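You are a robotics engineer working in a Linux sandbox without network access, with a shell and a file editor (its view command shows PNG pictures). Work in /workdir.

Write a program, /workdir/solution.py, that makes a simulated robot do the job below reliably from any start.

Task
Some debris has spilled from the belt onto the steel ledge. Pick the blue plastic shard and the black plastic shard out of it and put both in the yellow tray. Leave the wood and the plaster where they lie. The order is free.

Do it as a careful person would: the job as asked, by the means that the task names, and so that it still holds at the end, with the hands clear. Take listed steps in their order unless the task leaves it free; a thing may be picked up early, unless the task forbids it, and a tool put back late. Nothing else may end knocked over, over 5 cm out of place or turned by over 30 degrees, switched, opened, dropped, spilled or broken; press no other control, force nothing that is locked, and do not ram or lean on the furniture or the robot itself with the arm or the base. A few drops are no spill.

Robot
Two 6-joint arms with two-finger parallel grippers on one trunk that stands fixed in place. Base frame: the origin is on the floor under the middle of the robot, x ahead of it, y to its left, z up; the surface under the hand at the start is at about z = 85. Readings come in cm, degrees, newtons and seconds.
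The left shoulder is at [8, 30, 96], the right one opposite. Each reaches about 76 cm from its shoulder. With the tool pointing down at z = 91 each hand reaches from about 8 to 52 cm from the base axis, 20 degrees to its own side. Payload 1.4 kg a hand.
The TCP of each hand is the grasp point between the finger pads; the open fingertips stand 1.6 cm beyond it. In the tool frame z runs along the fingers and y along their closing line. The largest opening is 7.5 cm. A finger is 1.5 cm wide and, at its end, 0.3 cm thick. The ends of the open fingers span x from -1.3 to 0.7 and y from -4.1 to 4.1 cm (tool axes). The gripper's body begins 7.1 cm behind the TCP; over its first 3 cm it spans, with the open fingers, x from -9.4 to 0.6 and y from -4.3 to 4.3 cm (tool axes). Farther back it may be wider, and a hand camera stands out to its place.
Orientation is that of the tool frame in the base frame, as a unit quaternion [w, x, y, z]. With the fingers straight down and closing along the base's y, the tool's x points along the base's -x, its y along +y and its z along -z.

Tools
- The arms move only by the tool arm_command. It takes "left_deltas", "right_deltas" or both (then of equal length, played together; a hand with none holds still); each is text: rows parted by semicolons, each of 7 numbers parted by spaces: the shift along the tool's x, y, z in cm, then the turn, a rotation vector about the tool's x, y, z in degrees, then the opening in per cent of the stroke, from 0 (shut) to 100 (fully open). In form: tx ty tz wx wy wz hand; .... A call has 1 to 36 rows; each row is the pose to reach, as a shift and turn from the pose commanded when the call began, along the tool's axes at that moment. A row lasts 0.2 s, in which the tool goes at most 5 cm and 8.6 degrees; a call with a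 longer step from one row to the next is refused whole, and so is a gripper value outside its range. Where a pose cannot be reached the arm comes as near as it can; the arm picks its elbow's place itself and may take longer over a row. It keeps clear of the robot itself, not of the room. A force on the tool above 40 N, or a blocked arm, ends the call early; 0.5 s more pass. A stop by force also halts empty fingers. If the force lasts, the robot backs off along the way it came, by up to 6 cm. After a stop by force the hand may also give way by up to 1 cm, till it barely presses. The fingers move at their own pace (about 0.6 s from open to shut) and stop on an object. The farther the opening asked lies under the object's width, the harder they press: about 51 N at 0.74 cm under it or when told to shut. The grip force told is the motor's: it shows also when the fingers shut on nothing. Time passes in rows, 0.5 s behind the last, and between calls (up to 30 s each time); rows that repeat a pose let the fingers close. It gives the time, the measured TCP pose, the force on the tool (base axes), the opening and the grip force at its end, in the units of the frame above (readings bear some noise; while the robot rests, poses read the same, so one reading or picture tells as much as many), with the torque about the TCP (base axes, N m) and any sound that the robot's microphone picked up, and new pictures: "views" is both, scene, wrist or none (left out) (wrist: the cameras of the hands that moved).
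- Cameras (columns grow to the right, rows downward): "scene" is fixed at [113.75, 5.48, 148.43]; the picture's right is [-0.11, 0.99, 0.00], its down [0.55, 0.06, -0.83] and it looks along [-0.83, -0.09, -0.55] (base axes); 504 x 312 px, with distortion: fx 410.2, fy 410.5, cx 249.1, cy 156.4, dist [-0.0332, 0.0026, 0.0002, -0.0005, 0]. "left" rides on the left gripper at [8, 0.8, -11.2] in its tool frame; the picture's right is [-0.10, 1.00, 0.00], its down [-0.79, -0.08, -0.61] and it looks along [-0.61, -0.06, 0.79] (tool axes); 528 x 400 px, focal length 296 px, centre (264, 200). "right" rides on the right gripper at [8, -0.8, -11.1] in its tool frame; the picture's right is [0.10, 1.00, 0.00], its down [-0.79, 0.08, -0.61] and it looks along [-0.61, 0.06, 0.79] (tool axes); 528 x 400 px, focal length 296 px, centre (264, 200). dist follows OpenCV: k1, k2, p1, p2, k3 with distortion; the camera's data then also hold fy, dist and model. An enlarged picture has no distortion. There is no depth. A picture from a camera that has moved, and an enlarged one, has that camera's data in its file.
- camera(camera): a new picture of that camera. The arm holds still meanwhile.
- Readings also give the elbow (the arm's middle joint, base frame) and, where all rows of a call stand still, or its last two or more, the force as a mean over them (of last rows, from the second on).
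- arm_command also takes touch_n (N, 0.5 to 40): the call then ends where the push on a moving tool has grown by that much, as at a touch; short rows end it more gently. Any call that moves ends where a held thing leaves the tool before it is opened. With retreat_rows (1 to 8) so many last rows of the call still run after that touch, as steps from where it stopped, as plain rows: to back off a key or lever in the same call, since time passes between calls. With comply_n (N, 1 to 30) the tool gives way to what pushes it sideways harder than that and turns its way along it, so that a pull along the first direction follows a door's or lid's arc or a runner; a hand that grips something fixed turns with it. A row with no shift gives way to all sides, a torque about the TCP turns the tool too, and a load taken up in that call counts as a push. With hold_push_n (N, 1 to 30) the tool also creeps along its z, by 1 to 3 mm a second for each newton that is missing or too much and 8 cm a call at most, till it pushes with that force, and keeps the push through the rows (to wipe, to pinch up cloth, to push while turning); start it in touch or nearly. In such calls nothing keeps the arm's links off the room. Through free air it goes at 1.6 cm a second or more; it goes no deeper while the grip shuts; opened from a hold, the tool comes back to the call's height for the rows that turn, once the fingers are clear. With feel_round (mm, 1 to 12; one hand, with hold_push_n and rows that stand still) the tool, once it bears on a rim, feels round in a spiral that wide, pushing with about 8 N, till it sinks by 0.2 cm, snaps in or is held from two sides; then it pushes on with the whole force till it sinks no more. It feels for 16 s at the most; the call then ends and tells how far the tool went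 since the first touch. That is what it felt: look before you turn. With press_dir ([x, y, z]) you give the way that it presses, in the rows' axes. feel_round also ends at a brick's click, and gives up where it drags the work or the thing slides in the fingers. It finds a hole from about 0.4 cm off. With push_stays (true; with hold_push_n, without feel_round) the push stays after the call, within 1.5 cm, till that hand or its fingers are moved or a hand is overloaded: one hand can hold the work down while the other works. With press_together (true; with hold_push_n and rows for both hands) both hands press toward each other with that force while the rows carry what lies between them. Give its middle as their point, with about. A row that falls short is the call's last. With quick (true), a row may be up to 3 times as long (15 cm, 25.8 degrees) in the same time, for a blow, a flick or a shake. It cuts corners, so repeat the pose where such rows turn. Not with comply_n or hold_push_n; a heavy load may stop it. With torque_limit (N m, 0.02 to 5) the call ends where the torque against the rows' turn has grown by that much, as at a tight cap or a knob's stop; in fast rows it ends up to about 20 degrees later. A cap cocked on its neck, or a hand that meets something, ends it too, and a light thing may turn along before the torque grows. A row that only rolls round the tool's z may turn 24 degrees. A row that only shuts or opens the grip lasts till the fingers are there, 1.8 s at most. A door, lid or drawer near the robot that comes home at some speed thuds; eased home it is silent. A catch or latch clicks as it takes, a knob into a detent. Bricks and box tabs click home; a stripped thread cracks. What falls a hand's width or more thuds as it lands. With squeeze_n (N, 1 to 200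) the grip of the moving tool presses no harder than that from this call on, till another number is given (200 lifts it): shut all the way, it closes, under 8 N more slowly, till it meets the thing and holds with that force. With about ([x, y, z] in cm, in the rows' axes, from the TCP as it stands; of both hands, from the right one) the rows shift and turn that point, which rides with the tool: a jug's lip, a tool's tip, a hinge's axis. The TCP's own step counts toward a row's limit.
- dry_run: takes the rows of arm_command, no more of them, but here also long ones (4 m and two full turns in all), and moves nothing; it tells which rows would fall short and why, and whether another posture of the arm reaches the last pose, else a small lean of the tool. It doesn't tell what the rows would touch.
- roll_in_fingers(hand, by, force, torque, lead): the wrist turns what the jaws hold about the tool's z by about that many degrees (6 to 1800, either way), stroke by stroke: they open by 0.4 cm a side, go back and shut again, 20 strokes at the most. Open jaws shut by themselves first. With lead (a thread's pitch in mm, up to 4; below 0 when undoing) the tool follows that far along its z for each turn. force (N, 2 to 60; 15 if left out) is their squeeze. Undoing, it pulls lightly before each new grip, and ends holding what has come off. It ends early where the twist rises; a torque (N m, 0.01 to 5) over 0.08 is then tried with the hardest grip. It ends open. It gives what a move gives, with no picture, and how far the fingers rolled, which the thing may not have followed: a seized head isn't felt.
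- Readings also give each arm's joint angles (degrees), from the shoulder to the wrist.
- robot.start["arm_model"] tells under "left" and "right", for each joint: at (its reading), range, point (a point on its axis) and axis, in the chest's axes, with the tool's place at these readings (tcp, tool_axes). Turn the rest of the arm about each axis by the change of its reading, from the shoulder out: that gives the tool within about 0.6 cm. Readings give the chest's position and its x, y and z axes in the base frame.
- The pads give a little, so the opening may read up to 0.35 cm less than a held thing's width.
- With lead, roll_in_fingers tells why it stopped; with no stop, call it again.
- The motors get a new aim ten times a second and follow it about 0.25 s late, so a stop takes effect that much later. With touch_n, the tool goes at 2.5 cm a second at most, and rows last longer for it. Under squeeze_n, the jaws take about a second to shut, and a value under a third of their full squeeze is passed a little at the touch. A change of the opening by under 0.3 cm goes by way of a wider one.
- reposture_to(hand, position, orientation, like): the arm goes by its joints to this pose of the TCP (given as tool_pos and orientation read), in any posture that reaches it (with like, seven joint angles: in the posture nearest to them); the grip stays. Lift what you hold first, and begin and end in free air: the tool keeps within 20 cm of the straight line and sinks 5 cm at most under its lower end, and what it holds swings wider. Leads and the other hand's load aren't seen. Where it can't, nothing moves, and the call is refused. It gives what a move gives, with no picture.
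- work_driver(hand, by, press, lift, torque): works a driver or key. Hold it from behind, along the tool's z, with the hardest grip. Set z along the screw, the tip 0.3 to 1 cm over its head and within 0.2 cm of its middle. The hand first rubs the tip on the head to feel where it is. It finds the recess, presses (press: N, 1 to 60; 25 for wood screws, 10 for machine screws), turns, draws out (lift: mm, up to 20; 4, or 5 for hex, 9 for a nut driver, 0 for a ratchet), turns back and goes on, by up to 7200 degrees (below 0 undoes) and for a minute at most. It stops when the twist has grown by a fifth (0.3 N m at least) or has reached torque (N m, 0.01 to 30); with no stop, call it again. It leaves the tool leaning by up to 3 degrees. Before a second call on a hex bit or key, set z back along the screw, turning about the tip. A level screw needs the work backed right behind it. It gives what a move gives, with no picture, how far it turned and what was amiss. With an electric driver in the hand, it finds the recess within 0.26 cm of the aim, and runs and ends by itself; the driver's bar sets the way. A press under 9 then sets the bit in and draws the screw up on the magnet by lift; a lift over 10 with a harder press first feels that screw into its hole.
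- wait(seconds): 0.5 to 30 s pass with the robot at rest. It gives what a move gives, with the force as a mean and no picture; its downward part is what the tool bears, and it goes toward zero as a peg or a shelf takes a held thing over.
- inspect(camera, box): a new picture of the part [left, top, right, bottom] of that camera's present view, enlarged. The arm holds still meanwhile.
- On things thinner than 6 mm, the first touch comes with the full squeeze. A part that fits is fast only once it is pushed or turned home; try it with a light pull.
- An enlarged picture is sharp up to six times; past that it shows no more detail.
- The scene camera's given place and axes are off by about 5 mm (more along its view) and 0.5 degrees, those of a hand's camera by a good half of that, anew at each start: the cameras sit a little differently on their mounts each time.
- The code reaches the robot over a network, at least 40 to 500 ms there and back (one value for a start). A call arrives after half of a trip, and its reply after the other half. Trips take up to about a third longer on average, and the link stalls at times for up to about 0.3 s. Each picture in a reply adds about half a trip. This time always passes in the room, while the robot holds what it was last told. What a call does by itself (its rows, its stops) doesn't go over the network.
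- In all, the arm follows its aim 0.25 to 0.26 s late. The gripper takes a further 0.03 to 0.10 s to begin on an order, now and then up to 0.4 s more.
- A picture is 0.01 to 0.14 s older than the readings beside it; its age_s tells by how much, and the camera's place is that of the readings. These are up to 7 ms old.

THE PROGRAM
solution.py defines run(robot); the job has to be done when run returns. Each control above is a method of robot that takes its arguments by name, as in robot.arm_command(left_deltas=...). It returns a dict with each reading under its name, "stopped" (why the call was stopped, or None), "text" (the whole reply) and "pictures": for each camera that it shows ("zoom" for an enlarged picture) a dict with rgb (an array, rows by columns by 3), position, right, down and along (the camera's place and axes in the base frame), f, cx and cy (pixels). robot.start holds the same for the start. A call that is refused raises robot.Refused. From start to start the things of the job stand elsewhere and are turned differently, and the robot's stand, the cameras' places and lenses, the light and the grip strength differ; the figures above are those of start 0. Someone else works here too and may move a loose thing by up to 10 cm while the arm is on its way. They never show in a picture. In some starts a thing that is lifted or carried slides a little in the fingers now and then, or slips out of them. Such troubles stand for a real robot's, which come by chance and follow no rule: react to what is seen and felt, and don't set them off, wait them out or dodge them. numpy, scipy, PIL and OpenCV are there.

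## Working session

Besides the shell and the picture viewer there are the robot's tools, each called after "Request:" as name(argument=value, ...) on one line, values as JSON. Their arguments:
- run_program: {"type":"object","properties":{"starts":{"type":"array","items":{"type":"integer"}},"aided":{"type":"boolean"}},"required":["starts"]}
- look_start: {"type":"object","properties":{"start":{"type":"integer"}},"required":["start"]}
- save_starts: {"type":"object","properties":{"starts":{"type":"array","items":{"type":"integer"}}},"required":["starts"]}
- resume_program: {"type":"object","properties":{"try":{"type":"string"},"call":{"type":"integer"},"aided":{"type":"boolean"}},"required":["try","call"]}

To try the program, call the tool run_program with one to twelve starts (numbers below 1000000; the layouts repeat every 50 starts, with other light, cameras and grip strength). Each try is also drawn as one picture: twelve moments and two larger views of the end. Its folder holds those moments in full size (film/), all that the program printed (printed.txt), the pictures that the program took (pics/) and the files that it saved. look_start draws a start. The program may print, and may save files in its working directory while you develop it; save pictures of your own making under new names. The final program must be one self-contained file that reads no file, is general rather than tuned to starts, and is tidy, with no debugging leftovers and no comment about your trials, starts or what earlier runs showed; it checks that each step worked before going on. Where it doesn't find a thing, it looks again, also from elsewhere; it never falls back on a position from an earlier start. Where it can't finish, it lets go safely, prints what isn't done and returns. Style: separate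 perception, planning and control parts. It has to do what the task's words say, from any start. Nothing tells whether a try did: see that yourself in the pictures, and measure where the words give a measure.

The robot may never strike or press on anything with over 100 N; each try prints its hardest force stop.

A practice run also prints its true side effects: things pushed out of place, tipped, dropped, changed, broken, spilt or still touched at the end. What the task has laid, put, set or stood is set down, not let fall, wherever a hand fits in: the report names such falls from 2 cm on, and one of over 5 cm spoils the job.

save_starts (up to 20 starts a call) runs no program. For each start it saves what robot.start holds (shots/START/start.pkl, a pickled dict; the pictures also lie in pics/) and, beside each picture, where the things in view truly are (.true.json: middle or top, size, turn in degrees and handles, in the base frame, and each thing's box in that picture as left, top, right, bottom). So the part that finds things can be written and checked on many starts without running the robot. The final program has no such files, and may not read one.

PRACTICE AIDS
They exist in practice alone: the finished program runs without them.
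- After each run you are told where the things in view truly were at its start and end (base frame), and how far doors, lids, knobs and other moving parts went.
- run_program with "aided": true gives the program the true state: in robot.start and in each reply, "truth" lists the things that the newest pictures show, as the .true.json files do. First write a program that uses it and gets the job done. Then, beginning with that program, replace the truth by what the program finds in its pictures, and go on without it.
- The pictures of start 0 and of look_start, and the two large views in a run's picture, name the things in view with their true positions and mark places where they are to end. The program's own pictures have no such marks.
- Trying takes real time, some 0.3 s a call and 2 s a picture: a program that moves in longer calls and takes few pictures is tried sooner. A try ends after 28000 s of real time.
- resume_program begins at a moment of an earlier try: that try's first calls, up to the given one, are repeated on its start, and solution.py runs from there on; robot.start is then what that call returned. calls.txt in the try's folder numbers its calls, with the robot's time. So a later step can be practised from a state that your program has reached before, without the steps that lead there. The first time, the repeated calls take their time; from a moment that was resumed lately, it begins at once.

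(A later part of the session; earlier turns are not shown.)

```bash
cd /workdir; ls; ls src dev; cat dev/build.sh; wc -l src/*; python3 dev/sum.py 025
```

```text
dev
pics
runs
shots
solution.py
src
start0
dev:
a1.py
a2.py
a3.py
ba.py
build.sh
ed.py
errs.pkl
exp_grip.py
exp_shot.py
exp_shot2.py
exp_shot_head.py
exp_stat.py
exp_wood.py
explib.py
fresh_tail.py
hook_tail.py
kin.py
lags.pkl
lib.py
logm.py
m1.png
m2.png
mkset.py
montage.py
rect.py
resume_tail.py
rl.py
rows.pkl
set
src_ctx2
src_ctx3
src_ctx4
src_ctx5
sum.py
t1.py
t10.py
t11.py
t12.py
t13.py
t14.py
t15.py
t16.py
t17.py
t18.py
t19.py
t2.py
t20.py
t21.py
t22.py
t23.py
t24.py
t25.py
t26.py
t27.py
t3.py
t4.py
t5.py
t6.py
t7.py
t8.py
t9.py
tips.pkl
wrap.py

src:
00_head.py
10_geometry.py
20_picture.py
30_tray.py
35_shards.py
38_eyes.py
40_plan.py
50_control.py
60_job.py
#!/bin/bash
# build.sh | build.sh final | build.sh resume RUN N [END] | build.sh fresh RUN ONLY_WOOD
cd /workdir; cat src/*.py > solution.py
[ "$1" = final ] || cat dev/wrap.py >> solution.py
[ "$1" = resume -o "$1" = fresh ] && { echo "_RUN, _N, _END = '$2', $3, ${4:-9999}"; cat dev/$1_tail.py; } >> solution.py
python3 -c "import ast;ast.parse(open('solution.py').read())" && wc -l solution.py
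   53 src/00_head.py
  272 src/10_geometry.py
  151 src/20_picture.py
  127 src/30_tray.py
  271 src/35_shards.py
   57 src/38_eyes.py
  437 src/40_plan.py
  167 src/50_control.py
  276 src/60_job.py
 1811 total
025_start101 SS |17 r black y-48p-0c1...w2.2w1.6w1.6w1.6 [39: black shard: hook: dropped at [ 45.3 -26.6  92.1]] [39: right hand: the fingers hold nothing] |42 r black y120p-0c2...w3.2w2.1w1.6w1.6 |74 l wood y20p-0c2...w1.4 |97 l slide y105p-10c6... |113 l blue y12p4c2...w3.3w3.3w3.2w3.2 [133: blue shard: hook: dropped at [45.6 21.8 95.6]] [133: left hand: the fingers hold nothing] [136: hook: wood home [43.2 30.6] + [-4.7  0.6] -70] W4.5/78 |138 l wood y25p-0c4...w1.4 W0.2/30 |161 l wood y70p-0c4...w1.6 W0.4/-30 |178 l wood y95p-0c2...w1.4 W0.3/-12 calls 198 cpu 74 wood 4.5cm -80deg tray 0.0cm 0deg
025_start103 SS |17 r black y-54p-0c1...w2.7w1.6w1.6w1.6 [35: black shard: hook: dropped at [ 36.6 -25.1  94.1]] [35: right hand: the fingers hold nothing] |38 r black y126p-0c1...w2.6w1.6w1.6w1.6 |70 l wood y-65p-0c4...w1.4 |88 l blue y102p-4c2...w3.4w3.4w3.4w3.4 [107: blue shard: hook: dropped at [46.1 23.1 99.4]] [107: left hand: the fingers hold nothing] |110 l blue y78p4c2...w3.4w3.4w3.3w3.3 [140: hook: wood home [41.9 26.9] + [-1.6 -3. ] 150] W? W5.9/-156 |144 l wood y-70p-0c1...w1.4 W0.7/0 calls 166 cpu 68 wood 4.2cm 150deg tray 0.1cm 0deg
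025_start104 SS |17 r black y54p16c3...w1.9w1.6w1.6w1.6 [36: black shard: hook: dropped at [ 46.8 -21.5  91. ]] [36: right hand: the fingers hold nothing] |39 r black y-108p-10c5...w3.3w1.9w1.6w1.6 |74 l wood y110p-0c7...w1.4 |93 l blue y90p-10c5...w3.5w3.5w3.4w3.4 [110: blue shard: hook: dropped at [ 37.7  38.2 100.6]] [110: left hand: the fingers hold nothing] |115 l slide y-0p-0c5... |131 l slide y-0p-0c5... |147 l slide y-0p-0c5... |163 l slide y-0p-0c5... |179 l blue y-36p-4c3...w4.8w4.3w3.2w3.2 [209: hook: wood home [49.3 29.1] + [-1.2  4.2] 0] W2.8/-6 calls 213 cpu 96 wood 3.3cm -6deg tray 0.1cm 0deg
025_start111 SS |17 r black y-36p-0c0...w2.9w1.6w1.6w1.6 [39: black shard: hook: dropped at [ 45.6 -32.   91.8]] [39: right hand: the fingers hold nothing] |42 r black y-0p4c0...w3.2w1.6w1.6w1.6 |73 l wood y70p-0c3...w1.4 |94 l blue y54p-4c2...w3.4w3.4w3.3w3.3 [114: blue shard: hook: dropped at [40.4 23.9 94.7]] [114: left hand: the fingers hold nothing] |117 l blue y-120p4c2...w4.8w3.4w3.4w3.4 [150: hook: wood home [44.1 25.2] + [-3.4 -0.4] 0] W6.3/-6 |153 l wood y65p-0c1...w1.4 W0.6/0 calls 173 cpu 58 wood 2.8cm -3deg tray 0.1cm 0deg
025_start114 SS |17 r black y-66p-0c1...w1.6w1.6w1.6w1.6 [39: black shard: hook: dropped at [40.2 -4.7 96.1]] [39: right hand: the fingers hold nothing] |50 l wood y-25p8c4....w1.4 |76 l blue y-42p8c2...w3.3w3.3w3.3w3.3 [94: blue shard: hook: dropped at [48.8 28.5 95.8]] [94: left hand: the fingers hold nothing] [99: hook: wood home [51.1 40.5] + [-2.5 -3.5] -70] W? W6.4/66 |104 l wood y-30p8c5....w1.3 W0.7/0 calls 131 cpu 60 wood 3.5cm -71deg tray 0.0cm 0deg
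025_start119 SS |17 r black y60p4c1...w1.6w1.6w1.6w1.6 [36: black shard: hook: dropped at [ 49.2 -15.8  92.2]] [36: right hand: the fingers hold nothing] |43 r black y60p16c5...w1.6w1.6w1.6w1.6 |77 l wood y105p-10c6...w1.4 |96 l blue y90p-0c3...w4.2w3.3w3.3w3.3 [114: blue shard: hook: dropped at [47.  30.4 92.4]] [114: left hand: the fingers hold nothing] |117 l blue y102p-0c7...w4.2w3.4w3.4w3.4 [145: hook: wood home [47.3 27.9] + [-2.3  2.2] 150] W3.3/-156 |147 l wood y105p-16c5...w1.4 W0.4/-144 |164 l wood y115p-0c2...w1.4 W0.7/-144 |181 l wood y115p-0c2...w1.4 W0.4/-138 |199 l wood y115p-0c2...w1.4 [217: not done: the wood that lay on a shard was not seen back at its place] calls 217 cpu 91 wood 2.7cm 3deg tray 0.0cm 0deg
```

```bash
cd /workdir; cat src/00_head.py src/10_geometry.py src/20_picture.py src/30_tray.py
```

```text
"""Sort the blue and the black plastic shard from the ledge into the yellow tray.

The file has four parts: geometry, perception, planning and control. The job itself stands at
the end. Lengths are in cm and angles in degrees, in the base frame unless said otherwise.

The hands sit several degrees off their readings, so the tray's outline serves to calibrate them,
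each grasp is steered by the hand's own camera, and heights are found by touch. Wood that lies on
a shard is first set down just beside it, and a shard that lies awkwardly is first slid a little.
"""
from dataclasses import dataclass, replace
from functools import lru_cache
from itertools import cycle, pairwise, product
from operator import attrgetter, itemgetter

import cv2
import numpy as np
from scipy.optimize import least_squares
from scipy.sparse.csgraph import dijkstra
from scipy.spatial.transform import Rotation

LEDGE_Z = 85.0
WORK_AREA = np.array([[24.0, -62.0], [76.0, 62.0]])     # corners of the searched region
TRAY_RIM = np.array([17.2, 12.65])                      # half length and half width
TRAY_CORNER, TRAY_HEIGHT, TRAY_WALL = 2.8, 7.6, 1.2     # the wall includes its flange
TRAY_FLOOR_Z = LEDGE_Z + 0.3
WOOD_THICKNESS, WOOD_LEANS = 0.4, (30, 18)
DEBRIS_HEIGHT = 1.3
STROKE = 7.5
TIP = np.array([0.1, 0.0, 1.6])                         # between the fingertips (tool frame)
TIP_HALF_WIDTH, TIP_THICKNESS = 0.55, 0.3
SIDES = {"left": 1, "right": -1}
UP = np.array([0.0, 0.0, 1.0])


@dataclass(frozen=True)
class Kind:
    """A shard's colour and rough size, and the limits of a safe grip on it."""
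    colour: str
    length: float = 0.0
    width: float = 0.0
    thickness: float = 0.0
    wedge: float = 0.0          # half the angle between the gripped sides
    leans: tuple = (0, 0)       # of the fingers, with their toe at the wider and the narrower end


SHARDS = (Kind("black", 4.3, 1.7, 0.9, 22, (30, 30)), Kind("blue", 7.6, 3.3, 0.3, 7, (16, 0)))
NO_SHARD = Kind("no")                                   # under wood that lies on the bare ledge


class Setback(Exception):
    """A step did not work; the job may go on after a fresh look."""


# ================================================================================== geometry

def unit(vectors):
    return vectors / np.linalg.norm(vectors, axis=-1, keepdims=True)


def turn(vector):
    """Rotation matrices of rotation vectors."""
    vector = np.radians(vector)
    angle = np.linalg.norm(vector, axis=-1)[..., None, None] + 1e-12
    skew = np.cross(np.eye(3), vector[..., None, :]) / angle
    return np.eye(3) + np.sin(angle) * skew + (1 - np.cos(angle)) * skew @ skew


def turn_vector(matrix):
    return Rotation.from_matrix(matrix).as_rotvec(degrees=True)


def spin(angle):
    """Rotation matrix in the plane."""
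    c, s = np.cos(np.radians(angle)), np.sin(np.radians(angle))
    return np.array([[c, -s], [s, c]])


def at_height(points, z):
    points = np.asarray(points, float)
    return np.concatenate([points[..., :2], np.full(points.shape[:-1] + (1,), z)], axis=-1)


def circle(middle, radius):
    """Points on the ledge round a place."""
    return at_height([middle[:2] + radius * spin(angle)[0] for angle in range(0, 360, 30)], LEDGE_Z)


@lru_cache(maxsize=None)
def tool_axes(yaw, pitch):
    """Fingers down, leant by pitch about their level closing line, then turned by yaw."""
    return turn([0, 0, yaw]) @ turn([0, -pitch, 0]) @ np.diag([-1.0, 1.0, -1.0])


def hull(points):
    points = np.asarray(points, float)
    return points[cv2.convexHull(np.float32(points), returnPoints=False)[:, 0]]


def area(polygon):
    return cv2.contourArea(np.float32(polygon))


def centroid(polygon):
    m = cv2.moments(np.float32(polygon))
    return np.array([m["m10"], m["m01"]]) / m["m00"] if m["m00"] else polygon.mean(axis=0)


def extent(polygon):
    """Length and width of the smallest rectangle round a polygon."""
    return sorted(cv2.minAreaRect(np.float32(polygon))[1], reverse=True)


def polygon_distance(polygon, points):
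    """Distance of points from a convex polygon made by hull(); below zero inside."""
    edges = np.roll(polygon, -1, axis=0) - polygon
    offsets = points[..., None, :2] - polygon
    share = np.clip((offsets * edges).sum(-1) / ((edges ** 2).sum(-1) + 1e-12), 0, 1)
    distance = np.linalg.norm(offsets - share[..., None] * edges, axis=-1).min(-1)
    inside = (edges[:, 0] * offsets[..., 1] - edges[:, 1] * offsets[..., 0] >= 0).all(-1)
    return np.where(inside, -distance, distance)


def rim_of(polygon, count):
    """Evenly spread points on a polygon made by hull(), and the outward normals there."""
    edges = np.roll(polygon, -1, axis=0) - polygon
    lengths = np.linalg.norm(edges, axis=1)
    way = np.linspace(0, lengths.sum(), count, endpoint=False)
    edge = np.searchsorted(np.cumsum(lengths), way, side="right")
    along = unit(edges[edge])
    left = np.cumsum(lengths)[edge] - way
    return polygon[edge] + edges[edge] - left[:, None] * along, along @ spin(90)


def turn_between(border, other):
    """The angle by which a border must be turned to lie like another; in doubt, a small one."""
    border, other = border - centroid(border), other - centroid(other)

    def misfit(angle):
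        gaps = np.linalg.norm((border @ spin(angle).T)[:, None] - other, axis=-1)
        return gaps.min(axis=0).mean() + gaps.min(axis=1).mean() + 0.0004 * abs(angle)

    return min(range(-180, 180, 2), key=misfit)


def box_distance(points, half, corner):
    """Distance of points from a centred rectangle with round corners; below zero inside."""
    x, y = np.moveaxis(np.abs(points) - half + corner, -1, 0)
    return np.hypot(np.maximum(x, 0), np.maximum(y, 0)) + np.minimum(np.maximum(x, y), 0) - corner


def toe(axes):
    """The point between the fingertips that comes down first when the tool has these axes."""
    return TIP + [TIP_HALF_WIDTH * np.clip(-4 * axes[2, 0], -1, 1), 0, 0]


@dataclass(frozen=True)
class Pose:
    """Place and axes (as columns) of the tool."""
    position: np.ndarray
    axes: np.ndarray

    @staticmethod
    def with_tip(tip, axes):
        return Pose(tip - axes @ toe(axes), axes)

    @property
    def tip(self):
        return self.place(toe(self.axes))

    def shifted(self, shift):
        return Pose(self.position + shift, self.axes)

    def place(self, points):
        return self.position + points @ self.axes.T

    def local(self, points):
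        return (points - self.position) @ self.axes


@dataclass(frozen=True)
class Tray:
    centre: np.ndarray
    yaw: float

    def local(self, points):
        return (points[..., :2] - self.centre) @ spin(self.yaw)

    def offset(self, other):
        """How far the rim lies from that of another estimate of the tray, at most."""
        return np.abs(self.outside(other.solids()[1])).max()

    def outside(self, points):
        """Level distance from the rim; below zero over the tray."""
        return box_distance(self.local(points), TRAY_RIM, TRAY_CORNER)

    def inside(self, points):
        """Level distance from the walls, for points over the tray's floor."""
        return -self.outside(points) - TRAY_WALL

    def clearance(self, points):
        """Distance of points in space from the walls; below zero within them."""
        beside = np.abs(self.outside(points) + TRAY_WALL / 2) - TRAY_WALL / 2
        above = points[..., 2] - LEDGE_Z - TRAY_HEIGHT
        return np.where((beside > 0) & (above > 0), np.hypot(beside, above),
                        np.maximum(beside, above))

    def solids(self):
        """Body and flange, each as points on a convex surface."""
        def ring(inset, height):
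            angles = np.radians(np.arange(0, 360, 90)[:, None] + np.linspace(0, 90, 7))
            arcs = np.stack([np.cos(angles), np.sin(angles)], axis=-1)
            arcs = np.sign(arcs[:, 3:4]) * (TRAY_RIM - TRAY_CORNER) + (TRAY_CORNER - inset) * arcs
            sides = np.linspace(arcs[:, -1], np.roll(arcs[:, 0], -1, axis=0), 7)
            flat = np.r_[arcs.reshape(-1, 2), sides[1:-1].reshape(-1, 2)]
            return at_height(flat @ spin(self.yaw).T + self.centre, LEDGE_Z + height)

        return (np.r_[ring(1.3, 0), ring(0.65, 0.7), ring(0.55, TRAY_HEIGHT - 0.3)],
                np.r_[ring(0, TRAY_HEIGHT - 0.4), ring(0, TRAY_HEIGHT)])


def hand_parts(opening):
    """The hand as convex parts, each given by a lower and an upper rectangle (tool frame)."""
    def rectangle(z, x0, x1, y0, y1):
        return [[x0, y0, z], [x1, y0, z], [x1, y1, z], [x0, y1, z]]

    profile = [(1.6, -0.45, 0.3), (-1.4, -2.9, 0.85), (-4.1, -6.5, 1.75), (-5.3, -9.8, 2.1),
               (-7.3, -9.8, 2.4)]               # z, back edge and thickness of a finger
    parts = []
    for side in (1, -1):
        cuts = [rectangle(z, back, 0.65, side * opening / 2, side * (opening / 2 + thick))
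                for z, back, thick in profile]
        parts += zip(cuts, cuts[1:])
    for low, high, *bounds in [(-6.5, -11.2, -9.8, 0.65, -4.4, 4.4),        # body
                               (-11.2, -24.0, -9.4, 0.6, -4.4, 4.4),        # wrist
                               (-9.5, -12.9, 6.3, 9.7, -2.2, 2.2),          # camera
                               (-10.7, -11.9, 0.6, 6.3, -1.2, 1.2)]:        # its stalk
        parts.append((rectangle(low, *bounds), rectangle(high, *bounds)))
    return np.array(parts, float)


@lru_cache
def hand_points(opening):
    """Points along all the edges of the hand's parts (tool frame)."""
    parts = hand_parts(opening)
    starts = np.concatenate([parts, parts[:, :1]], axis=1).reshape(-1, 3)
    ends = np.concatenate([np.roll(parts, 1, axis=2), parts[:, 1:]], axis=1).reshape(-1, 3)
    points = [np.linspace(a, b, int(np.linalg.norm(b - a)) + 2) for a, b in zip(starts, ends)]
    return np.unique(np.concatenate(points).round(2), axis=0)


class Chain:
    """Kinematics of one arm; each method works on many postures at once.

    The true hand differs from its reading by `error`: turns about the three wrist axes, taken
    through the TCP, and a shift.
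    """

    def __init__(self, start, hand):
        model = start["arm_model"][hand]
        origin = np.array(start["chest position"], float)
        chest = np.array(start["chest axes"], float).T
        limits = np.array(model["range"], float)
        self.live = limits[:, 1] > limits[:, 0]
        self.low, self.high = limits[self.live].T
        self.home = np.array(model["at"], float)[self.live]
        self.points = origin + np.array(model["point"], float)[self.live] @ chest.T
        self.axes = unit(np.array(model["axis"], float)[self.live] @ chest.T)
        self.tcp = origin + chest @ model["tcp"]
        self.frame = turn(turn_vector(chest @ np.array(model["tool_axes"], float).T))
        self.error = np.zeros(6)

    def as_read(self, angles):
        """The tool's place and axes as they would read, and the joints' places and axes."""
        rotation = np.tile(np.eye(3), (len(angles), 1, 1))
        shift = np.zeros((len(angles), 3))
        points, axes = [], []
        for k, (point, axis) in enumerate(zip(self.points, self.axes)):
            points.append(shift + rotation @ point)
            axes.append(rotation @ axis)
            rotation = rotation @ turn(np.outer(angles[:, k] - self.home[k], axis))
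            shift = points[-1] - rotation @ point
        return (shift + rotation @ self.tcp, rotation @ self.frame,
                np.stack(points, 1), np.stack(axes, 1))

    def forward(self, angles):
        """As as_read, with the tool's true place and axes."""
        place, frame, points, axes = self.as_read(angles)
        return place + self.error[3:], turn(self.error[:3] @ axes[:, 3:]) @ frame, points, axes

    def true_pose(self, reading, angles):
        """The true pose of a tool whose pose and joint angles read so."""
        hinges = self.as_read(angles[None])[3][0, 3:]
        return Pose(reading.position + self.error[3:], turn(self.error[:3] @ hinges) @ reading.axes)

    def room(self, poses):
        """Degrees left to the nearest limit, both as the joints will read and as they truly stand."""
        room = self.inverse(poses, self.forward)[1]
        if len(left := np.flatnonzero(room > 0)):
            room[left] = np.minimum(room[left], self.inverse([poses[k] for k in left], self.as_read)[1])
        return room

    def inverse(self, poses, model):
        """Joint angles by this model, and the degrees left to the nearest limit (-1: no reach)."""
        places = np.array([p.position for p in poses])
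        frames = np.array([p.axes for p in poses])
        angles = np.tile([0.0, 40.0, 70.0, 50.0, 90.0, 0.0], (len(poses), 1))
        busy = np.arange(len(poses))
        for _ in range(16):
            place, frame, points, axes = model(angles[busy])
            miss = np.c_[places[busy] - place, 10 * np.cross(frame, frames[busy], axis=1).sum(2)]
            gain = np.concatenate([np.cross(axes, place[:, None] - points), 20 * axes], axis=2)
            damped = gain @ gain.transpose(0, 2, 1) + 0.5 * np.eye(6)
            step = np.degrees(np.linalg.solve(damped, gain @ miss[..., None])[..., 0])
            step *= np.minimum(1, 30 / (np.abs(step).max(axis=1, keepdims=True) + 1e-9))
            angles[busy] = np.clip(angles[busy] + step, self.low, self.high)
            busy = busy[np.linalg.norm(miss, axis=1) > 0.2]
            if not len(busy):
                break
        place, frame, _, _ = model(angles)
        miss = np.linalg.norm(places - place, axis=1) + 10 * np.abs(frames - frame).max(axis=(1, 2))
        room = np.minimum(angles - self.low, self.high - angles)
        room[:, 2] /= 4                         # a nearly straight elbow gives little reach
        return angles, np.where(miss < 0.06, room.min(axis=1), -1.0)


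# ================================================================================ perception

@dataclass(frozen=True)
class Picture:
    """An undistorted picture and its camera. Pixel (0, 0) is the first pixel's middle."""
    camera: str
    rgb: np.ndarray
    position: np.ndarray
    axes: np.ndarray            # columns: right, down, along
    focal: float
    centre: np.ndarray
    pivot: np.ndarray           # the point about which the camera's pose may be off
    hinges: np.ndarray          # rows: the axes about which it may be off
    hidden: np.ndarray = None   # pixels that the robot may cover

    @staticmethod
    def read(camera, data):
        rgb = np.ascontiguousarray(data["rgb"], np.uint8)
        focal, centre = float(data["f"]), np.array([data["cx"], data["cy"]]) - 0.5
        if np.any(data.get("dist", 0)):
            lens = np.array([[focal, 0, centre[0]], [0, focal, centre[1]], [0, 0, 1]])
            rgb = cv2.undistort(rgb, lens, np.array(data["dist"], float))
        axes = turn(turn_vector(np.array([data["right"], data["down"], data["along"]]).T))
        position = np.array(data["position"], float)
        return Picture(camera, rgb, position, axes, focal, centre, position, np.eye(3))

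    def corrected(self, error):
        """The same picture, its camera turned about the hinges and shifted."""
        rotation = turn(error[:3] @ self.hinges)
        pivot = self.pivot + error[3:]
        return replace(self, position=pivot + rotation @ (self.position - self.pivot),
                       axes=rotation @ self.axes, pivot=pivot)

    def depth(self, points):
        return (points - self.position) @ self.axes[:, 2]

    def project(self, points):
        local = (points - self.position) @ self.axes
        return self.centre + self.focal * local[..., :2] / np.maximum(local[..., 2:], 0.5)

    def on_level(self, pixels, z):
        """Where the pixels' rays meet the level z, as x and y."""
        rays = at_height((pixels - self.centre) / self.focal, 1.0) @ self.axes.T
        reach = (z - self.position[2]) / np.minimum(rays[..., 2:], -0.02)
        return self.position[:2] + reach * rays[..., :2]

    def covering(self, solids, margin):
        """Mask of the pixels that show any of these convex solids."""
        mask = np.zeros(self.rgb.shape[:2], np.uint8)
        for solid in solids:
            if self.depth(solid).max() > 2:
                cv2.fillConvexPoly(mask, np.int32(hull(self.project(solid)).round()), 1)
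        return grown(mask, margin)

    def smooth(self):
        return cv2.GaussianBlur(np.float32(self.rgb), (0, 0), 0.7)


class TopView:
    """A picture laid out on a level, as if seen from above; columns run along x."""

    def __init__(self, picture, corners, z, step):
        self.corner, self.step = np.array(corners[0], float), step
        grid = np.stack(np.meshgrid(*(np.arange(a, b, step) for a, b in zip(*corners))), axis=-1)
        pixels = np.float32(picture.project(at_height(grid, z)))
        self.rgb = cv2.remap(picture.smooth(), pixels, None, cv2.INTER_LINEAR)
        self.seen = cv2.remap(np.float32(~picture.hidden), pixels, None, cv2.INTER_LINEAR) > 0.99
        self.seen &= picture.depth(at_height(grid, z)) > 2

    def places(self, cells):
        return self.corner + self.step * cells

    def places_of(self, mask):
        return self.places(np.argwhere(mask)[:, ::-1])

    def mask_of(self, polygon, margin=0.0):
        mask = np.zeros(self.seen.shape, np.uint8)
        cv2.fillPoly(mask, [np.int32(((polygon - self.corner) / self.step).round())], 1)
        if margin < 0:
            return ~grown(mask == 0, -margin / self.step)
        return grown(mask, margin / self.step)


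def disc(radius):
    return cv2.getStructuringElement(cv2.MORPH_ELLIPSE, (2 * round(radius) + 1,) * 2)


def grown(mask, radius):
    return cv2.distanceTransform(np.uint8(mask == 0), cv2.DIST_L2, 5) <= radius


def opened(mask, radius):
    return cv2.morphologyEx(np.uint8(mask), cv2.MORPH_OPEN, disc(radius)) > 0


def contours(mask):
    """The outer borders of a mask's blobs, largest first."""
    found = cv2.findContours(np.uint8(mask), cv2.RETR_EXTERNAL, cv2.CHAIN_APPROX_NONE)[0]
    return [c[:, 0] for c in sorted(found, key=cv2.contourArea, reverse=True)]


def in_the_open(border, seen):
    """Which points of a border lie neither at the robot nor at the picture's edge."""
    blocked = grown(np.pad(~seen, 1, constant_values=True), 3)[1:-1, 1:-1]
    return ~blocked[border[:, 1], border[:, 0]]


def around(point, reach):
    return point[:2] - reach, point[:2] + reach


def is_yellow(rgb):
    red, green, blue = np.moveaxis(rgb, -1, 0)
    return (blue < 0.55 * green) & (green > 0.64 * red) & (green < 1.03 * red) & (red > 40)


def blueness(rgb):
    return (rgb[..., 2] - rgb[..., :2].mean(axis=-1)) / (rgb.mean(axis=-1) + 10)


class Mount:
    """Finds how far a hand's camera sits off its given place, by the fingers in its pictures."""
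    FINGER_EDGE = np.array([(0.05, 1.62), (0.3, 1.62), (0.55, 0.25), (0.79, -1.05), (1.6, -3.0)])
    SHIFTS = np.stack(np.meshgrid(*(np.linspace(-1.2, 1.2, count, dtype=np.float32)
                                    for count in (61, 61, 13))), axis=-1).reshape(-1, 61, 3)

    def __init__(self):
        self.scores = -0.4 * (self.SHIFTS ** 2).sum(axis=-1)
        self.pictures_wanted = 6
        self.shift = np.zeros(3)                # tool frame

    def update(self, picture, pose, opening):
        """Adds to each shift's score how well it lays the fingers' edges on those in the picture."""
        if not self.pictures_wanted:
            return
        self.pictures_wanted -= 1
        slope = np.stack(np.gradient(np.log(picture.smooth().max(axis=-1) + 10))[::-1], axis=-1)
        for side in (1, -1):
            edge = pose.place(np.array([(TIP[0] + TIP_HALF_WIDTH, side * (opening / 2 + y), z)
                                        for y, z in self.FINGER_EDGE]))
            for a, b in pairwise(edge):
                right, down = unit(picture.project(b) - picture.project(a))
                outward = slope @ [side * down, -side * right]
                contrast = np.float32(np.sign(outward) * np.sqrt(np.abs(outward)))
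                for point in np.linspace(a, b, 6)[1:-1]:
                    local = np.float32((point - picture.position) @ picture.axes) - self.SHIFTS
                    pixels = picture.centre + picture.focal * local[..., :2] / local[..., 2:]
                    self.scores += cv2.remap(contrast, np.float32(pixels), None, cv2.INTER_LINEAR)
        self.shift = picture.axes @ self.SHIFTS.reshape(-1, 3)[np.argmax(self.scores)] @ pose.axes


def tray_border(picture):
    """Pixels along the tray's own outline, or None if the picture shows too little of it."""
    def plausible(border):
        middle = picture.on_level(border.mean(axis=0), LEDGE_Z + TRAY_HEIGHT / 2)
        return (area(border) > 300 and np.all(middle > WORK_AREA[0] - 15)
                and np.all(middle < WORK_AREA[1] + 15))

    borders = [b for b in contours(opened(is_yellow(picture.smooth()), 2)) if plausible(b)]
    if not borders or area(borders[0]) < (8 * picture.focal / picture_range(picture)) ** 2:
        return None
    border = np.concatenate([b for b in borders if area(b) > 0.15 * area(borders[0])])
    outermost = polygon_distance(hull(border), border) > -2
    border = border[outermost & in_the_open(border, ~picture.hidden)]
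    if len(border) < 40:
        return None
    return border[np.linspace(0, len(border) - 1, min(len(border), 70)).astype(int)].astype(float)


def picture_range(picture):
    """A generous guess of the camera's distance from the things on the ledge."""
    return max(50.0, np.linalg.norm(at_height(WORK_AREA.mean(axis=0), LEDGE_Z) - picture.position))


def tray_misfit(solids, picture, border):
    """By how many pixels the border's points lie outside the tray's outline."""
    distances = [np.full(len(border), 300.0)]
    for solid in solids:
        ahead = solid[picture.depth(solid) > 1]
        if len(ahead) > 2:
            distances.append(polygon_distance(hull(picture.project(ahead)), border))
    return np.min(distances, axis=0) + 1.0      # the border's pixels lie just within the yellow


class Tracker:
    """Estimates the tray's pose together with the pose errors of the three cameras.

    The state holds the tray's x, y and yaw, and six numbers a camera. Each picture may also be
    a little off by itself.
    """
    SLOTS = {"scene": slice(3, 9), "left": slice(9, 15), "right": slice(15, 21)}
    UNKNOWN_TRAY = [30.0, 30.0, 90.0]
    SCENE_SPREAD, SCENE_WOBBLE = np.repeat([0.5, 0.7], 3), np.repeat([0.03, 0.05], 3)
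    HAND_SPREAD, HAND_WOBBLE = np.repeat([3.5, 0.5], 3), np.repeat([0.7, 0.4], 3)

    def __init__(self):
        self.found = False
        self.state = np.zeros(21)
        self.wobble = {camera: np.zeros(6) for camera in self.SLOTS}
        self.spread = np.diag(np.r_[self.UNKNOWN_TRAY, self.SCENE_SPREAD,
                                    self.HAND_SPREAD, self.HAND_SPREAD] ** 2)

    @property
    def tray(self):
        return Tray(self.state[:2].copy(), self.state[2]) if self.found else None

    def error(self, camera):
        """The camera's pose error at the place of its newest picture."""
        return self.state[self.SLOTS[camera]] + self.wobble[camera]

    def update(self, pictures):
        """Takes in pictures of one moment."""
        self.wobble.update((picture.camera, np.zeros(6)) for picture in pictures)
        sightings = [(p, b) for p in pictures if (b := tray_border(p)) is not None]
        if not sightings:
            return
        fits = [self.fit(sightings, self.state, self.spread)] if self.found else []
        if not fits or fits[0][1] < 0.75:
            loose = self.spread.copy()
            loose[:3] = loose[:, :3] = 0
            loose[:3, :3] = np.diag(self.UNKNOWN_TRAY) ** 2
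            for guess in self.guesses(sightings):
                cost, *rest = self.fit(sightings, np.r_[guess, self.state[3:]], loose)
                fits.append((cost + 15, *rest))         # the tray is seldom moved
        _, agreement, state, spread = min(fits, key=lambda fit: fit[0])
        if agreement > 0.55:
            self.found, self.state, self.spread = True, state[:21], spread[:21, :21]
            self.wobble.update(zip((p.camera for p, _ in sightings), state[21:].reshape(-1, 6)))

    def guesses(self, sightings):
        """The likeliest tray poses, by the outline's fit over a coarse set of them."""
        views = [(p.corrected(self.error(p.camera)), b) for p, b in sightings]
        picture, border = max(views, key=lambda view: view[0].camera == "scene")
        middle = centroid(hull(picture.on_level(border, LEDGE_Z + TRAY_HEIGHT / 2)))
        poses = [np.r_[middle + [x, y], yaw] for x in (-6, 0, 6) for y in (-6, 0, 6)
                 for yaw in range(0, 180, 20)]

        def misfit(pose):
            solids = Tray(pose[:2], pose[2]).solids()
            return sum(np.abs(tray_misfit(solids, p, b)).mean() * picture_range(p)
                       for p, b in views)

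        best = sorted(poses, key=misfit)[:2]
        return best + [best[0] + [0, 0, 90]] + ([self.state[:3]] if self.found else [])

    def fit(self, sightings, prior, spread):
        """Robust Gauss-Newton. Gives cost, share of fitting points, new state and its spread."""
        size = len(prior)
        wobble = [self.SCENE_WOBBLE if p.camera == "scene" else self.HAND_WOBBLE
                  for p, _ in sightings]
        belief = np.diag(np.r_[np.zeros(size), np.concatenate(wobble) ** -2.0])
        belief[:size, :size] = np.linalg.inv(spread)
        prior = np.r_[prior, np.zeros(6 * len(sightings))]
        state = prior.copy()
        for tolerance in (60, 40, 25, 15, 10, 6, 4, 2.5, 1.5, 1.5, 1.5):
            normal, slope = belief.copy(), belief @ (state - prior)
            cost, shares = (state - prior) @ slope, []
            solids = [Tray(pose[:2], pose[2]).solids()
                      for pose in state[:3] + np.r_[np.zeros((1, 3)), 0.01 * np.eye(3)]]
            for k, (picture, border) in enumerate(sightings):
                shared, own = self.SLOTS[picture.camera], slice(size + 6 * k, size + 6 * k + 6)
                error = state[shared] + state[own]
                view = picture.corrected(error)
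                misfit = tray_misfit(solids[0], view, border)
                gain = np.zeros((len(state), len(border)))
                gain[:3] = [(tray_misfit(s, view, border) - misfit) / 0.01 for s in solids[1:]]
                gain[shared] = gain[own] = [
                    (tray_misfit(solids[0], picture.corrected(error + step), border) - misfit)
                    / 0.01 for step in 0.01 * np.eye(6)]
                weight = 1 / (tolerance ** 2 + misfit ** 2)
                normal += gain @ (gain * weight).T
                slope += gain @ (weight * misfit)
                cost += np.log1p(np.minimum(np.abs(misfit) / tolerance, 10) ** 2).sum()
                shares.append(np.mean(np.abs(misfit) < 2.5))
            state = state - np.linalg.solve(normal, slope)
        return cost, np.mean(shares), state, np.linalg.inv(normal)
```

```bash
cd /workdir; cat src/35_shards.py src/38_eyes.py
```

```text
GLIMPSE = 8.0           # the doubt of a shard that is seen only in part


@dataclass(frozen=True)
class Sighting:
    """A shard as seen: its footprint, the level it lies on and what lies on and near it."""
    kind: Kind
    outline: np.ndarray
    level: float
    doubt: float = 0.0
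    wood: np.ndarray = None     # the border of its top, which need not be convex
    clutter: np.ndarray = None

    @property
    def middle(self):
        return centroid(self.outline)

    @property
    def top(self):
        return self.level + self.kind.thickness

    def moved(self, move):
        """The sighting after a move of its points; the clutter goes along."""
        return replace(self, outline=move(self.outline), clutter=move(self.clutter),
                       wood=None if self.wood is None else move(self.wood))


def blue_excess(view):
    """How much bluer than the ledge each place is, whatever the camera's colour cast."""
    tint = blueness(view.rgb)
    grey = tint[view.seen & (tint > -0.35) & (tint < 0)]
    return tint - (np.median(grey) if len(grey) > 0.1 * view.seen.sum() else -0.2)


def shard_masks(view, kind):
    """Masks of what may be the shard. A second, stricter one parts black from shadow and belt."""
    if kind.colour == "blue":
        return [opened((blue_excess(view) > 0.27) & view.seen, 0.12 / view.step)]
    light = view.rgb.max(axis=-1)
    size = np.ones((int(4.5 / view.step) | 1,) * 2, np.uint8)
    ground = cv2.morphologyEx(np.where(view.seen, light, 0), cv2.MORPH_CLOSE, size)
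    return [opened((light < share * ground) & view.seen, radius / view.step)
            for share, radius in ((0.58, 0.12), (0.42, 0.2))]


def has_colour(view, blob, kind):
    """Whether a blob is of the shard's colour. Black takes on a little of the ground's tint,
    whereas dark wood is brown by itself."""
    core = view.mask_of(blob, -0.15)
    if not core.any():
        return False
    if kind.colour == "blue":
        return np.median(blue_excess(view)[core]) > 0.36
    tint = blueness(view.rgb[core])
    ground = np.median(blueness(view.rgb[view.mask_of(blob, 1.0) & ~view.mask_of(blob, 0.3)]))
    return np.percentile(tint, 35) > 0.35 * ground - 0.13 and np.median(tint) < 0.25


def sharp_edges(view):
    """Mask of the edges of things, without those of soft shadows."""
    light = cv2.GaussianBlur(np.log(view.rgb + 15), (0, 0), 0.06 / view.step)
    slope = np.hypot(*np.gradient(light, view.step, axis=(0, 1))).max(axis=-1)
    return (slope > 0.75) & ~grown(~view.seen, 0.25 / view.step)


def footprint(picture, silhouette, level, thickness):
    """The ground plan of a flat thing, from its silhouette on the level half-way up it."""
    pixels = picture.project(at_height(silhouette, level + thickness / 2))
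    low, high = (np.float32(hull(picture.on_level(pixels, z))) for z in (level, level + thickness))
    size, both = cv2.intersectConvexConvex(low, high)
    return hull(both[:, 0]) if size > 0.3 * area(silhouette) else silhouette


def ground_doubt(view, rough, blob, kind):
    """How unlike plain ground a blob's surroundings are; None if they rule a shard out.

    Only the near side can rule it out, for the belt may begin just beyond a shard.
    """
    light, yellow = view.rgb.max(axis=-1), is_yellow(view.rgb)
    ring = view.mask_of(hull(blob), 2.0) & ~view.mask_of(hull(blob), 0.8) & view.seen
    ring &= yellow if np.sum(yellow & ring) > 0.8 * ring.sum() else ~grown(yellow, 0.3 / view.step)
    near = ring & (view.corner[0] + view.step * np.arange(ring.shape[1]) < blob[:, 0].mean())
    if not near.any():
        return None
    dim, bright = np.percentile(light[near], [20, 85])
    if kind.colour == "black" and np.median(light[view.mask_of(blob)]) > 0.48 * dim:
        return None
    if rough[near].mean() > 0.25 or dim < 0.35 * bright:
        return None
    dim, bright = np.percentile(light[ring], [15, 85])
    return 5 * rough[ring].mean() + 2 * (1 - dim / bright)


def find_shards(picture, kind, corners, level, step):
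    """Blobs of the shard's colour and size that lie on plain ground, the least doubtful first.

    Blue is so rare here that it counts on any ground, and even a glimpse of it does.
    """
    view = TopView(picture, corners, level + kind.thickness / 2, step)
    rough = sharp_edges(view)
    sightings = []
    for border in (border for mask in shard_masks(view, kind) for border in contours(mask)):
        blob = view.places(border)
        if not 0.15 < area(blob) / (kind.length * kind.width) < 5:
            continue
        outline = footprint(picture, hull(blob), level, kind.thickness)
        misfit = np.abs(np.array(extent(outline)) - [kind.length, kind.width])
        whole = (np.all(misfit < [0.3 * kind.length, 1.3])
                 and in_the_open(border, view.seen).mean() > 0.97)
        crisp = area(blob) > 0.88 * area(hull(blob)) and rough[tuple(border.T[::-1])].mean() > 0.8
        if not (kind.colour == "blue" or whole and crisp) or not has_colour(view, blob, kind):
            continue
        if not whole:
            sightings.append(Sighting(kind, outline, level, GLIMPSE))
        elif (doubt := ground_doubt(view, rough, blob, kind)) is not None:
            sightings.append(Sighting(kind, outline, level, doubt + misfit.sum()))
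        elif kind.colour == "blue":
            sightings.append(Sighting(kind, outline, level, GLIMPSE - 1))
    return sorted(sightings, key=lambda sighting: sighting.doubt)


def wood_mask(view, shard):
    """Where the view is warmer in tint than the ground round the shard, but not yellow."""
    ring = view.mask_of(shard.outline, 1.5) & ~view.mask_of(shard.outline, 0.6) & view.seen
    warm = blueness(view.rgb) < np.median(blueness(view.rgb[ring])) - 0.05
    return warm & view.seen & ~grown(is_yellow(view.rgb), 0.3 / view.step)


def find_wood(picture, shard):
    """The outline of a small piece of wood that lies on the shard, or None."""
    level = shard.top + WOOD_THICKNESS
    view = TopView(picture, around(shard.middle, 7), level, 0.02)
    light, warm = view.rgb.max(axis=-1), wood_mask(view, shard)
    over = view.mask_of(picture.on_level(picture.project(at_height(shard.outline, shard.top)), level), -0.1)
    for border in contours(opened(warm & (light > np.median(light[over])), 4)):
        core = view.places(border)
        body = view.mask_of(core)
        if area(core) > 0.6 and (body & over).sum() * view.step ** 2 > 0.1 and extent(core)[0] < 5:
            spikes = warm | over & (blue_excess(view) < 0.1)    # thin parts blend with the shard
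            spikes &= view.mask_of(core, 0.8) & (light > 0.7 * np.median(light[body]))
            return view.places(contours(body | opened(spikes, 1))[0][::4])
    return None


def match_wood(picture, wood, level, reach, angles, least):
    """Fits the known border of the wood's light top to the picture, near where it is expected.

    Gives the move that takes the border there, as a function, or None if nothing fits.
    """
    middle = centroid(wood)
    view = TopView(picture, around(middle, reach + 2), level + WOOD_THICKNESS, 0.06)
    light = np.log(view.rgb[..., 0] + 15) - blueness(view.rgb)
    slope = np.array(np.gradient(cv2.GaussianBlur(light, (0, 0), 0.8), view.step))
    slope *= ~grown(~view.seen, 3) / (np.hypot(*slope) + 0.4)
    busy = cv2.GaussianBlur(np.hypot(*slope), (0, 0), 1.2 / view.step)     # anything fits the belt
    fits = []
    for angle in angles:
        stamp = np.zeros((71, 71), np.float32)
        corners = 35 + (wood - middle) @ spin(angle).T / view.step
        cv2.fillPoly(stamp, [np.int32(16 * corners)], 1, shift=4)
        edges = np.gradient(cv2.GaussianBlur(stamp, (0, 0), 1))
        scores = sum(cv2.filter2D(part, -1, edge) for part, edge in zip(slope, edges))
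        _, best, _, cell = cv2.minMaxLoc(scores / np.hypot(*edges).sum() - 0.6 * busy)
        fits.append((best - 0.0002 * abs(angle), angle, view.places(np.array(cell))))
    best, angle, place = max(fits, key=itemgetter(0))
    return None if best < least else lambda points: (points - middle) @ spin(angle).T + place


def whole_outline(picture, shard):
    """A blue shard's outline with those parts of it that show beyond what lies on it."""
    view = TopView(picture, around(shard.middle, 8), shard.level + shard.kind.thickness / 2, 0.03)
    beyond = view.mask_of(shard.outline, 2.5) & ~view.mask_of(shard.outline, 0.25)
    return hull(np.r_[shard.outline, view.places_of(shard_masks(view, shard.kind)[0] & beyond)])


def find_clutter(picture, shard):
    """Points on the borders of whatever lies round the shard, but for the tray and for dust."""
    view = TopView(picture, around(shard.middle, 12), shard.level + 0.3, 0.05)
    by_tray = grown(opened(is_yellow(view.rgb), 10), 2.5 / view.step)   # its shadow is sharp
    things = (sharp_edges(view) | opened(wood_mask(view, shard), 4)) & ~by_tray
    things &= ~view.mask_of(shard.outline, 0.4 + 0.6 * shard.kind.thickness)
    if shard.wood is not None:
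        things &= ~view.mask_of(shard.wood, 0.7)
    borders = [b[::4] for b in contours(things) if extent(b)[0] * view.step > 1.1]
    return view.places(np.concatenate(borders)) if borders else np.zeros((0, 2))


def best_supported(sightings):
    """The few places with the most and the least doubtful sightings, best first."""
    places = []
    while sightings and len(places) < 3:
        middles = np.array([sighting.middle for sighting in sightings])
        weights = np.array([1 / (0.5 + sighting.doubt) ** 2 for sighting in sightings])
        near = np.linalg.norm(middles[:, None] - middles, axis=-1) < 3
        group = near[np.argmax(near @ weights)]
        places.append(np.average(middles[group], axis=0, weights=weights[group]))
        sightings = [sighting for sighting, taken in zip(sightings, group) if not taken]
    return places


def study(picture, enlarged, shard):
    """The shard with the wood on it and the clutter round it."""
    sharper = find_shards(enlarged, shard.kind, around(shard.middle, 7), shard.level, 0.03)
    shard = sharper[0] if sharper and sharper[0].doubt < GLIMPSE else shard
    if shard.kind.colour == "blue":
        shard = replace(shard, outline=whole_outline(enlarged, shard))
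    shard = replace(shard, wood=find_wood(enlarged, shard))
    return replace(shard, clutter=find_clutter(picture, shard))


def find_bare_wood(picture, home):
    """The wood that once lay at the border `home`, now on the ledge near by; or None."""
    if (move := match_wood(picture, home, LEDGE_Z, 13, range(-180, 180, 6), 0.34)) is None:
        return None
    wood = Sighting(NO_SHARD, hull(move(home)), LEDGE_Z, wood=move(home))
    return replace(wood, clutter=find_clutter(picture, wood))


def edge_gauge(picture, shard):
    """A function that tells how much more like the shard the picture is just within given
    points than just outside: one or more at a clear edge, NaN where robot or tray hide it."""
    view = TopView(picture, around(shard.middle, 9), shard.level + shard.kind.thickness / 2, 0.04)
    likeness = (4 * blueness(view.rgb) if shard.kind.colour == "blue"
                else -1.8 * np.log(view.rgb.max(axis=-1) + 15))
    likeness[~view.seen | grown(opened(is_yellow(view.rgb), 2), 2)] = np.nan

    def gauge(points, outward):
        within, outside = (np.float32((points + side * outward - view.corner) / view.step)
                           for side in (-1, 1))
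        return (cv2.remap(likeness, within, None, cv2.INTER_LINEAR, borderValue=np.nan)
                - cv2.remap(likeness, outside, None, cv2.INTER_LINEAR, borderValue=np.nan))

    return gauge


def refind(picture, shard):
    """Fits the known outline to the edges that the fingers and the tray leave in view.

    Gives the small move that takes the outline there, as a function, or None if it has gone.
    """
    if shard.kind is NO_SHARD:
        return match_wood(picture, shard.wood, shard.level, 0.5, range(-9, 10, 3), 0.22)
    middle, half = shard.middle, shard.kind.thickness / 2
    faces = [picture.project(at_height(shard.outline, shard.level + z)) for z in (0, 2 * half)]
    silhouette = hull(picture.on_level(np.concatenate(faces), shard.level + half)) - middle
    rim, normals = rim_of(silhouette, 80)
    gauge = edge_gauge(picture, shard)
    shifts = np.array(list(product(np.linspace(-2, 2, 33), repeat=2)))
    angles = np.linspace(-8, 8, 5)
    scores = [np.nan_to_num(gauge(middle + shifts[:, None] + rim @ spin(angle).T,
                                  0.25 * normals @ spin(angle).T).clip(0, 1), nan=0.4).mean(axis=1)
              - 0.02 * (shifts ** 2).sum(axis=1) - 0.0004 * angle ** 2 for angle in angles]
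    row, column = np.unravel_index(np.argmax(scores), np.shape(scores))
    guess = np.r_[shifts[column], angles[row], 0]
    probes = rim + np.linspace(-0.4, 0.4, 33)[:, None, None] * normals
    probes = middle + guess[:2] + probes @ spin(guess[2]).T
    steps = gauge(probes, 0.12 * normals @ spin(guess[2]).T)
    visible = np.flatnonzero(np.isfinite(steps[10:-10]).all(axis=0))
    clear = visible[np.nanmax(steps[:, visible], axis=0) > 0.5]
    border = probes[np.nanargmax(steps[:, clear], axis=0), clear]

    def misfit(guess):
        back = (border - middle - guess[:2]) @ spin(guess[2]) / (1 + guess[3])
        return np.r_[polygon_distance(silhouette, back), guess * [0.05, 0.05, 0.004, 3]]

    guess = least_squares(misfit, guess, loss="cauchy", f_scale=0.1, x_scale=[1, 1, 15, 0.3]).x
    if np.sum(np.abs(misfit(guess)[:-4]) < 0.2) < max(0.25 * len(rim), 0.55 * len(visible)):
        return None
    return lambda points: (points - middle) @ spin(guess[2]).T + middle + guess[:2]


class Eyes:
    """Turns the robot's replies into calibrated pictures, and keeps track of the tray."""

    def __init__(self, chains):
        self.chains = chains
        self.tracker = Tracker()
        self.mounts = {hand: Mount() for hand in chains}

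    @property
    def tray(self):
        return self.tracker.tray

    def pictures(self, reply, calibrate):
        """The reply's pictures by camera. With calibrate they also update tray and arm models."""
        pictures = [Picture.read(camera, data) for camera, data in reply["pictures"].items()]
        for picture in pictures:
            if (hand := picture.camera) in self.mounts:
                self.mounts[hand].update(picture, tool_reading(reply, hand), reply[f"{hand}_width"])
        pictures = [self.prepared(picture, reply) for picture in pictures]
        if calibrate:
            self.tracker.update(pictures)
            for hand, chain in self.chains.items():
                chain.error = self.tracker.error(hand)
        return {p.camera: p.corrected(self.tracker.error(p.camera)) for p in pictures}

    def enlarged(self, reply, hand, zoom):
        """The picture of an enlarged part of a hand's view, with the readings of `reply`."""
        picture = self.prepared(Picture.read(hand, zoom["pictures"]["zoom"]), reply)
        return picture.corrected(self.tracker.error(hand))

    def prepared(self, picture, reply):
        """The picture with the robot masked out and a hand's camera placed on its mount."""
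        solids = []
        for hand, chain in self.chains.items():
            pose, opening = tool_reading(reply, hand), reply[f"{hand}_width"]
            _, _, joints, axes = chain.as_read(joint_reading(reply, hand)[None, chain.live])
            parts = pose.place(hand_parts(opening).reshape(-1, 8, 3))
            if hand == picture.camera:
                solids += list(parts[:-3])      # all but the wrist and the camera itself
                picture = replace(picture, pivot=pose.position, hinges=axes[0, 3:],
                                  position=picture.position + pose.axes @ self.mounts[hand].shift)
            else:
                ball = 4.5 * np.r_[np.eye(3), -np.eye(3)]
                solids += [*parts, *(np.r_[a + ball, b + ball] for a, b in pairwise(joints[0]))]
        return replace(picture, hidden=picture.covering(solids, 5))


def tool_reading(reply, hand):
    w, x, y, z = reply[f"{hand}_orientation"]
    return Pose(np.array(reply[f"{hand}_tool_pos"], float),
                Rotation.from_quat([x, y, z, w]).as_matrix())


def joint_reading(reply, hand):
    return np.array(reply[f"{hand}_joint angles"], float)
```

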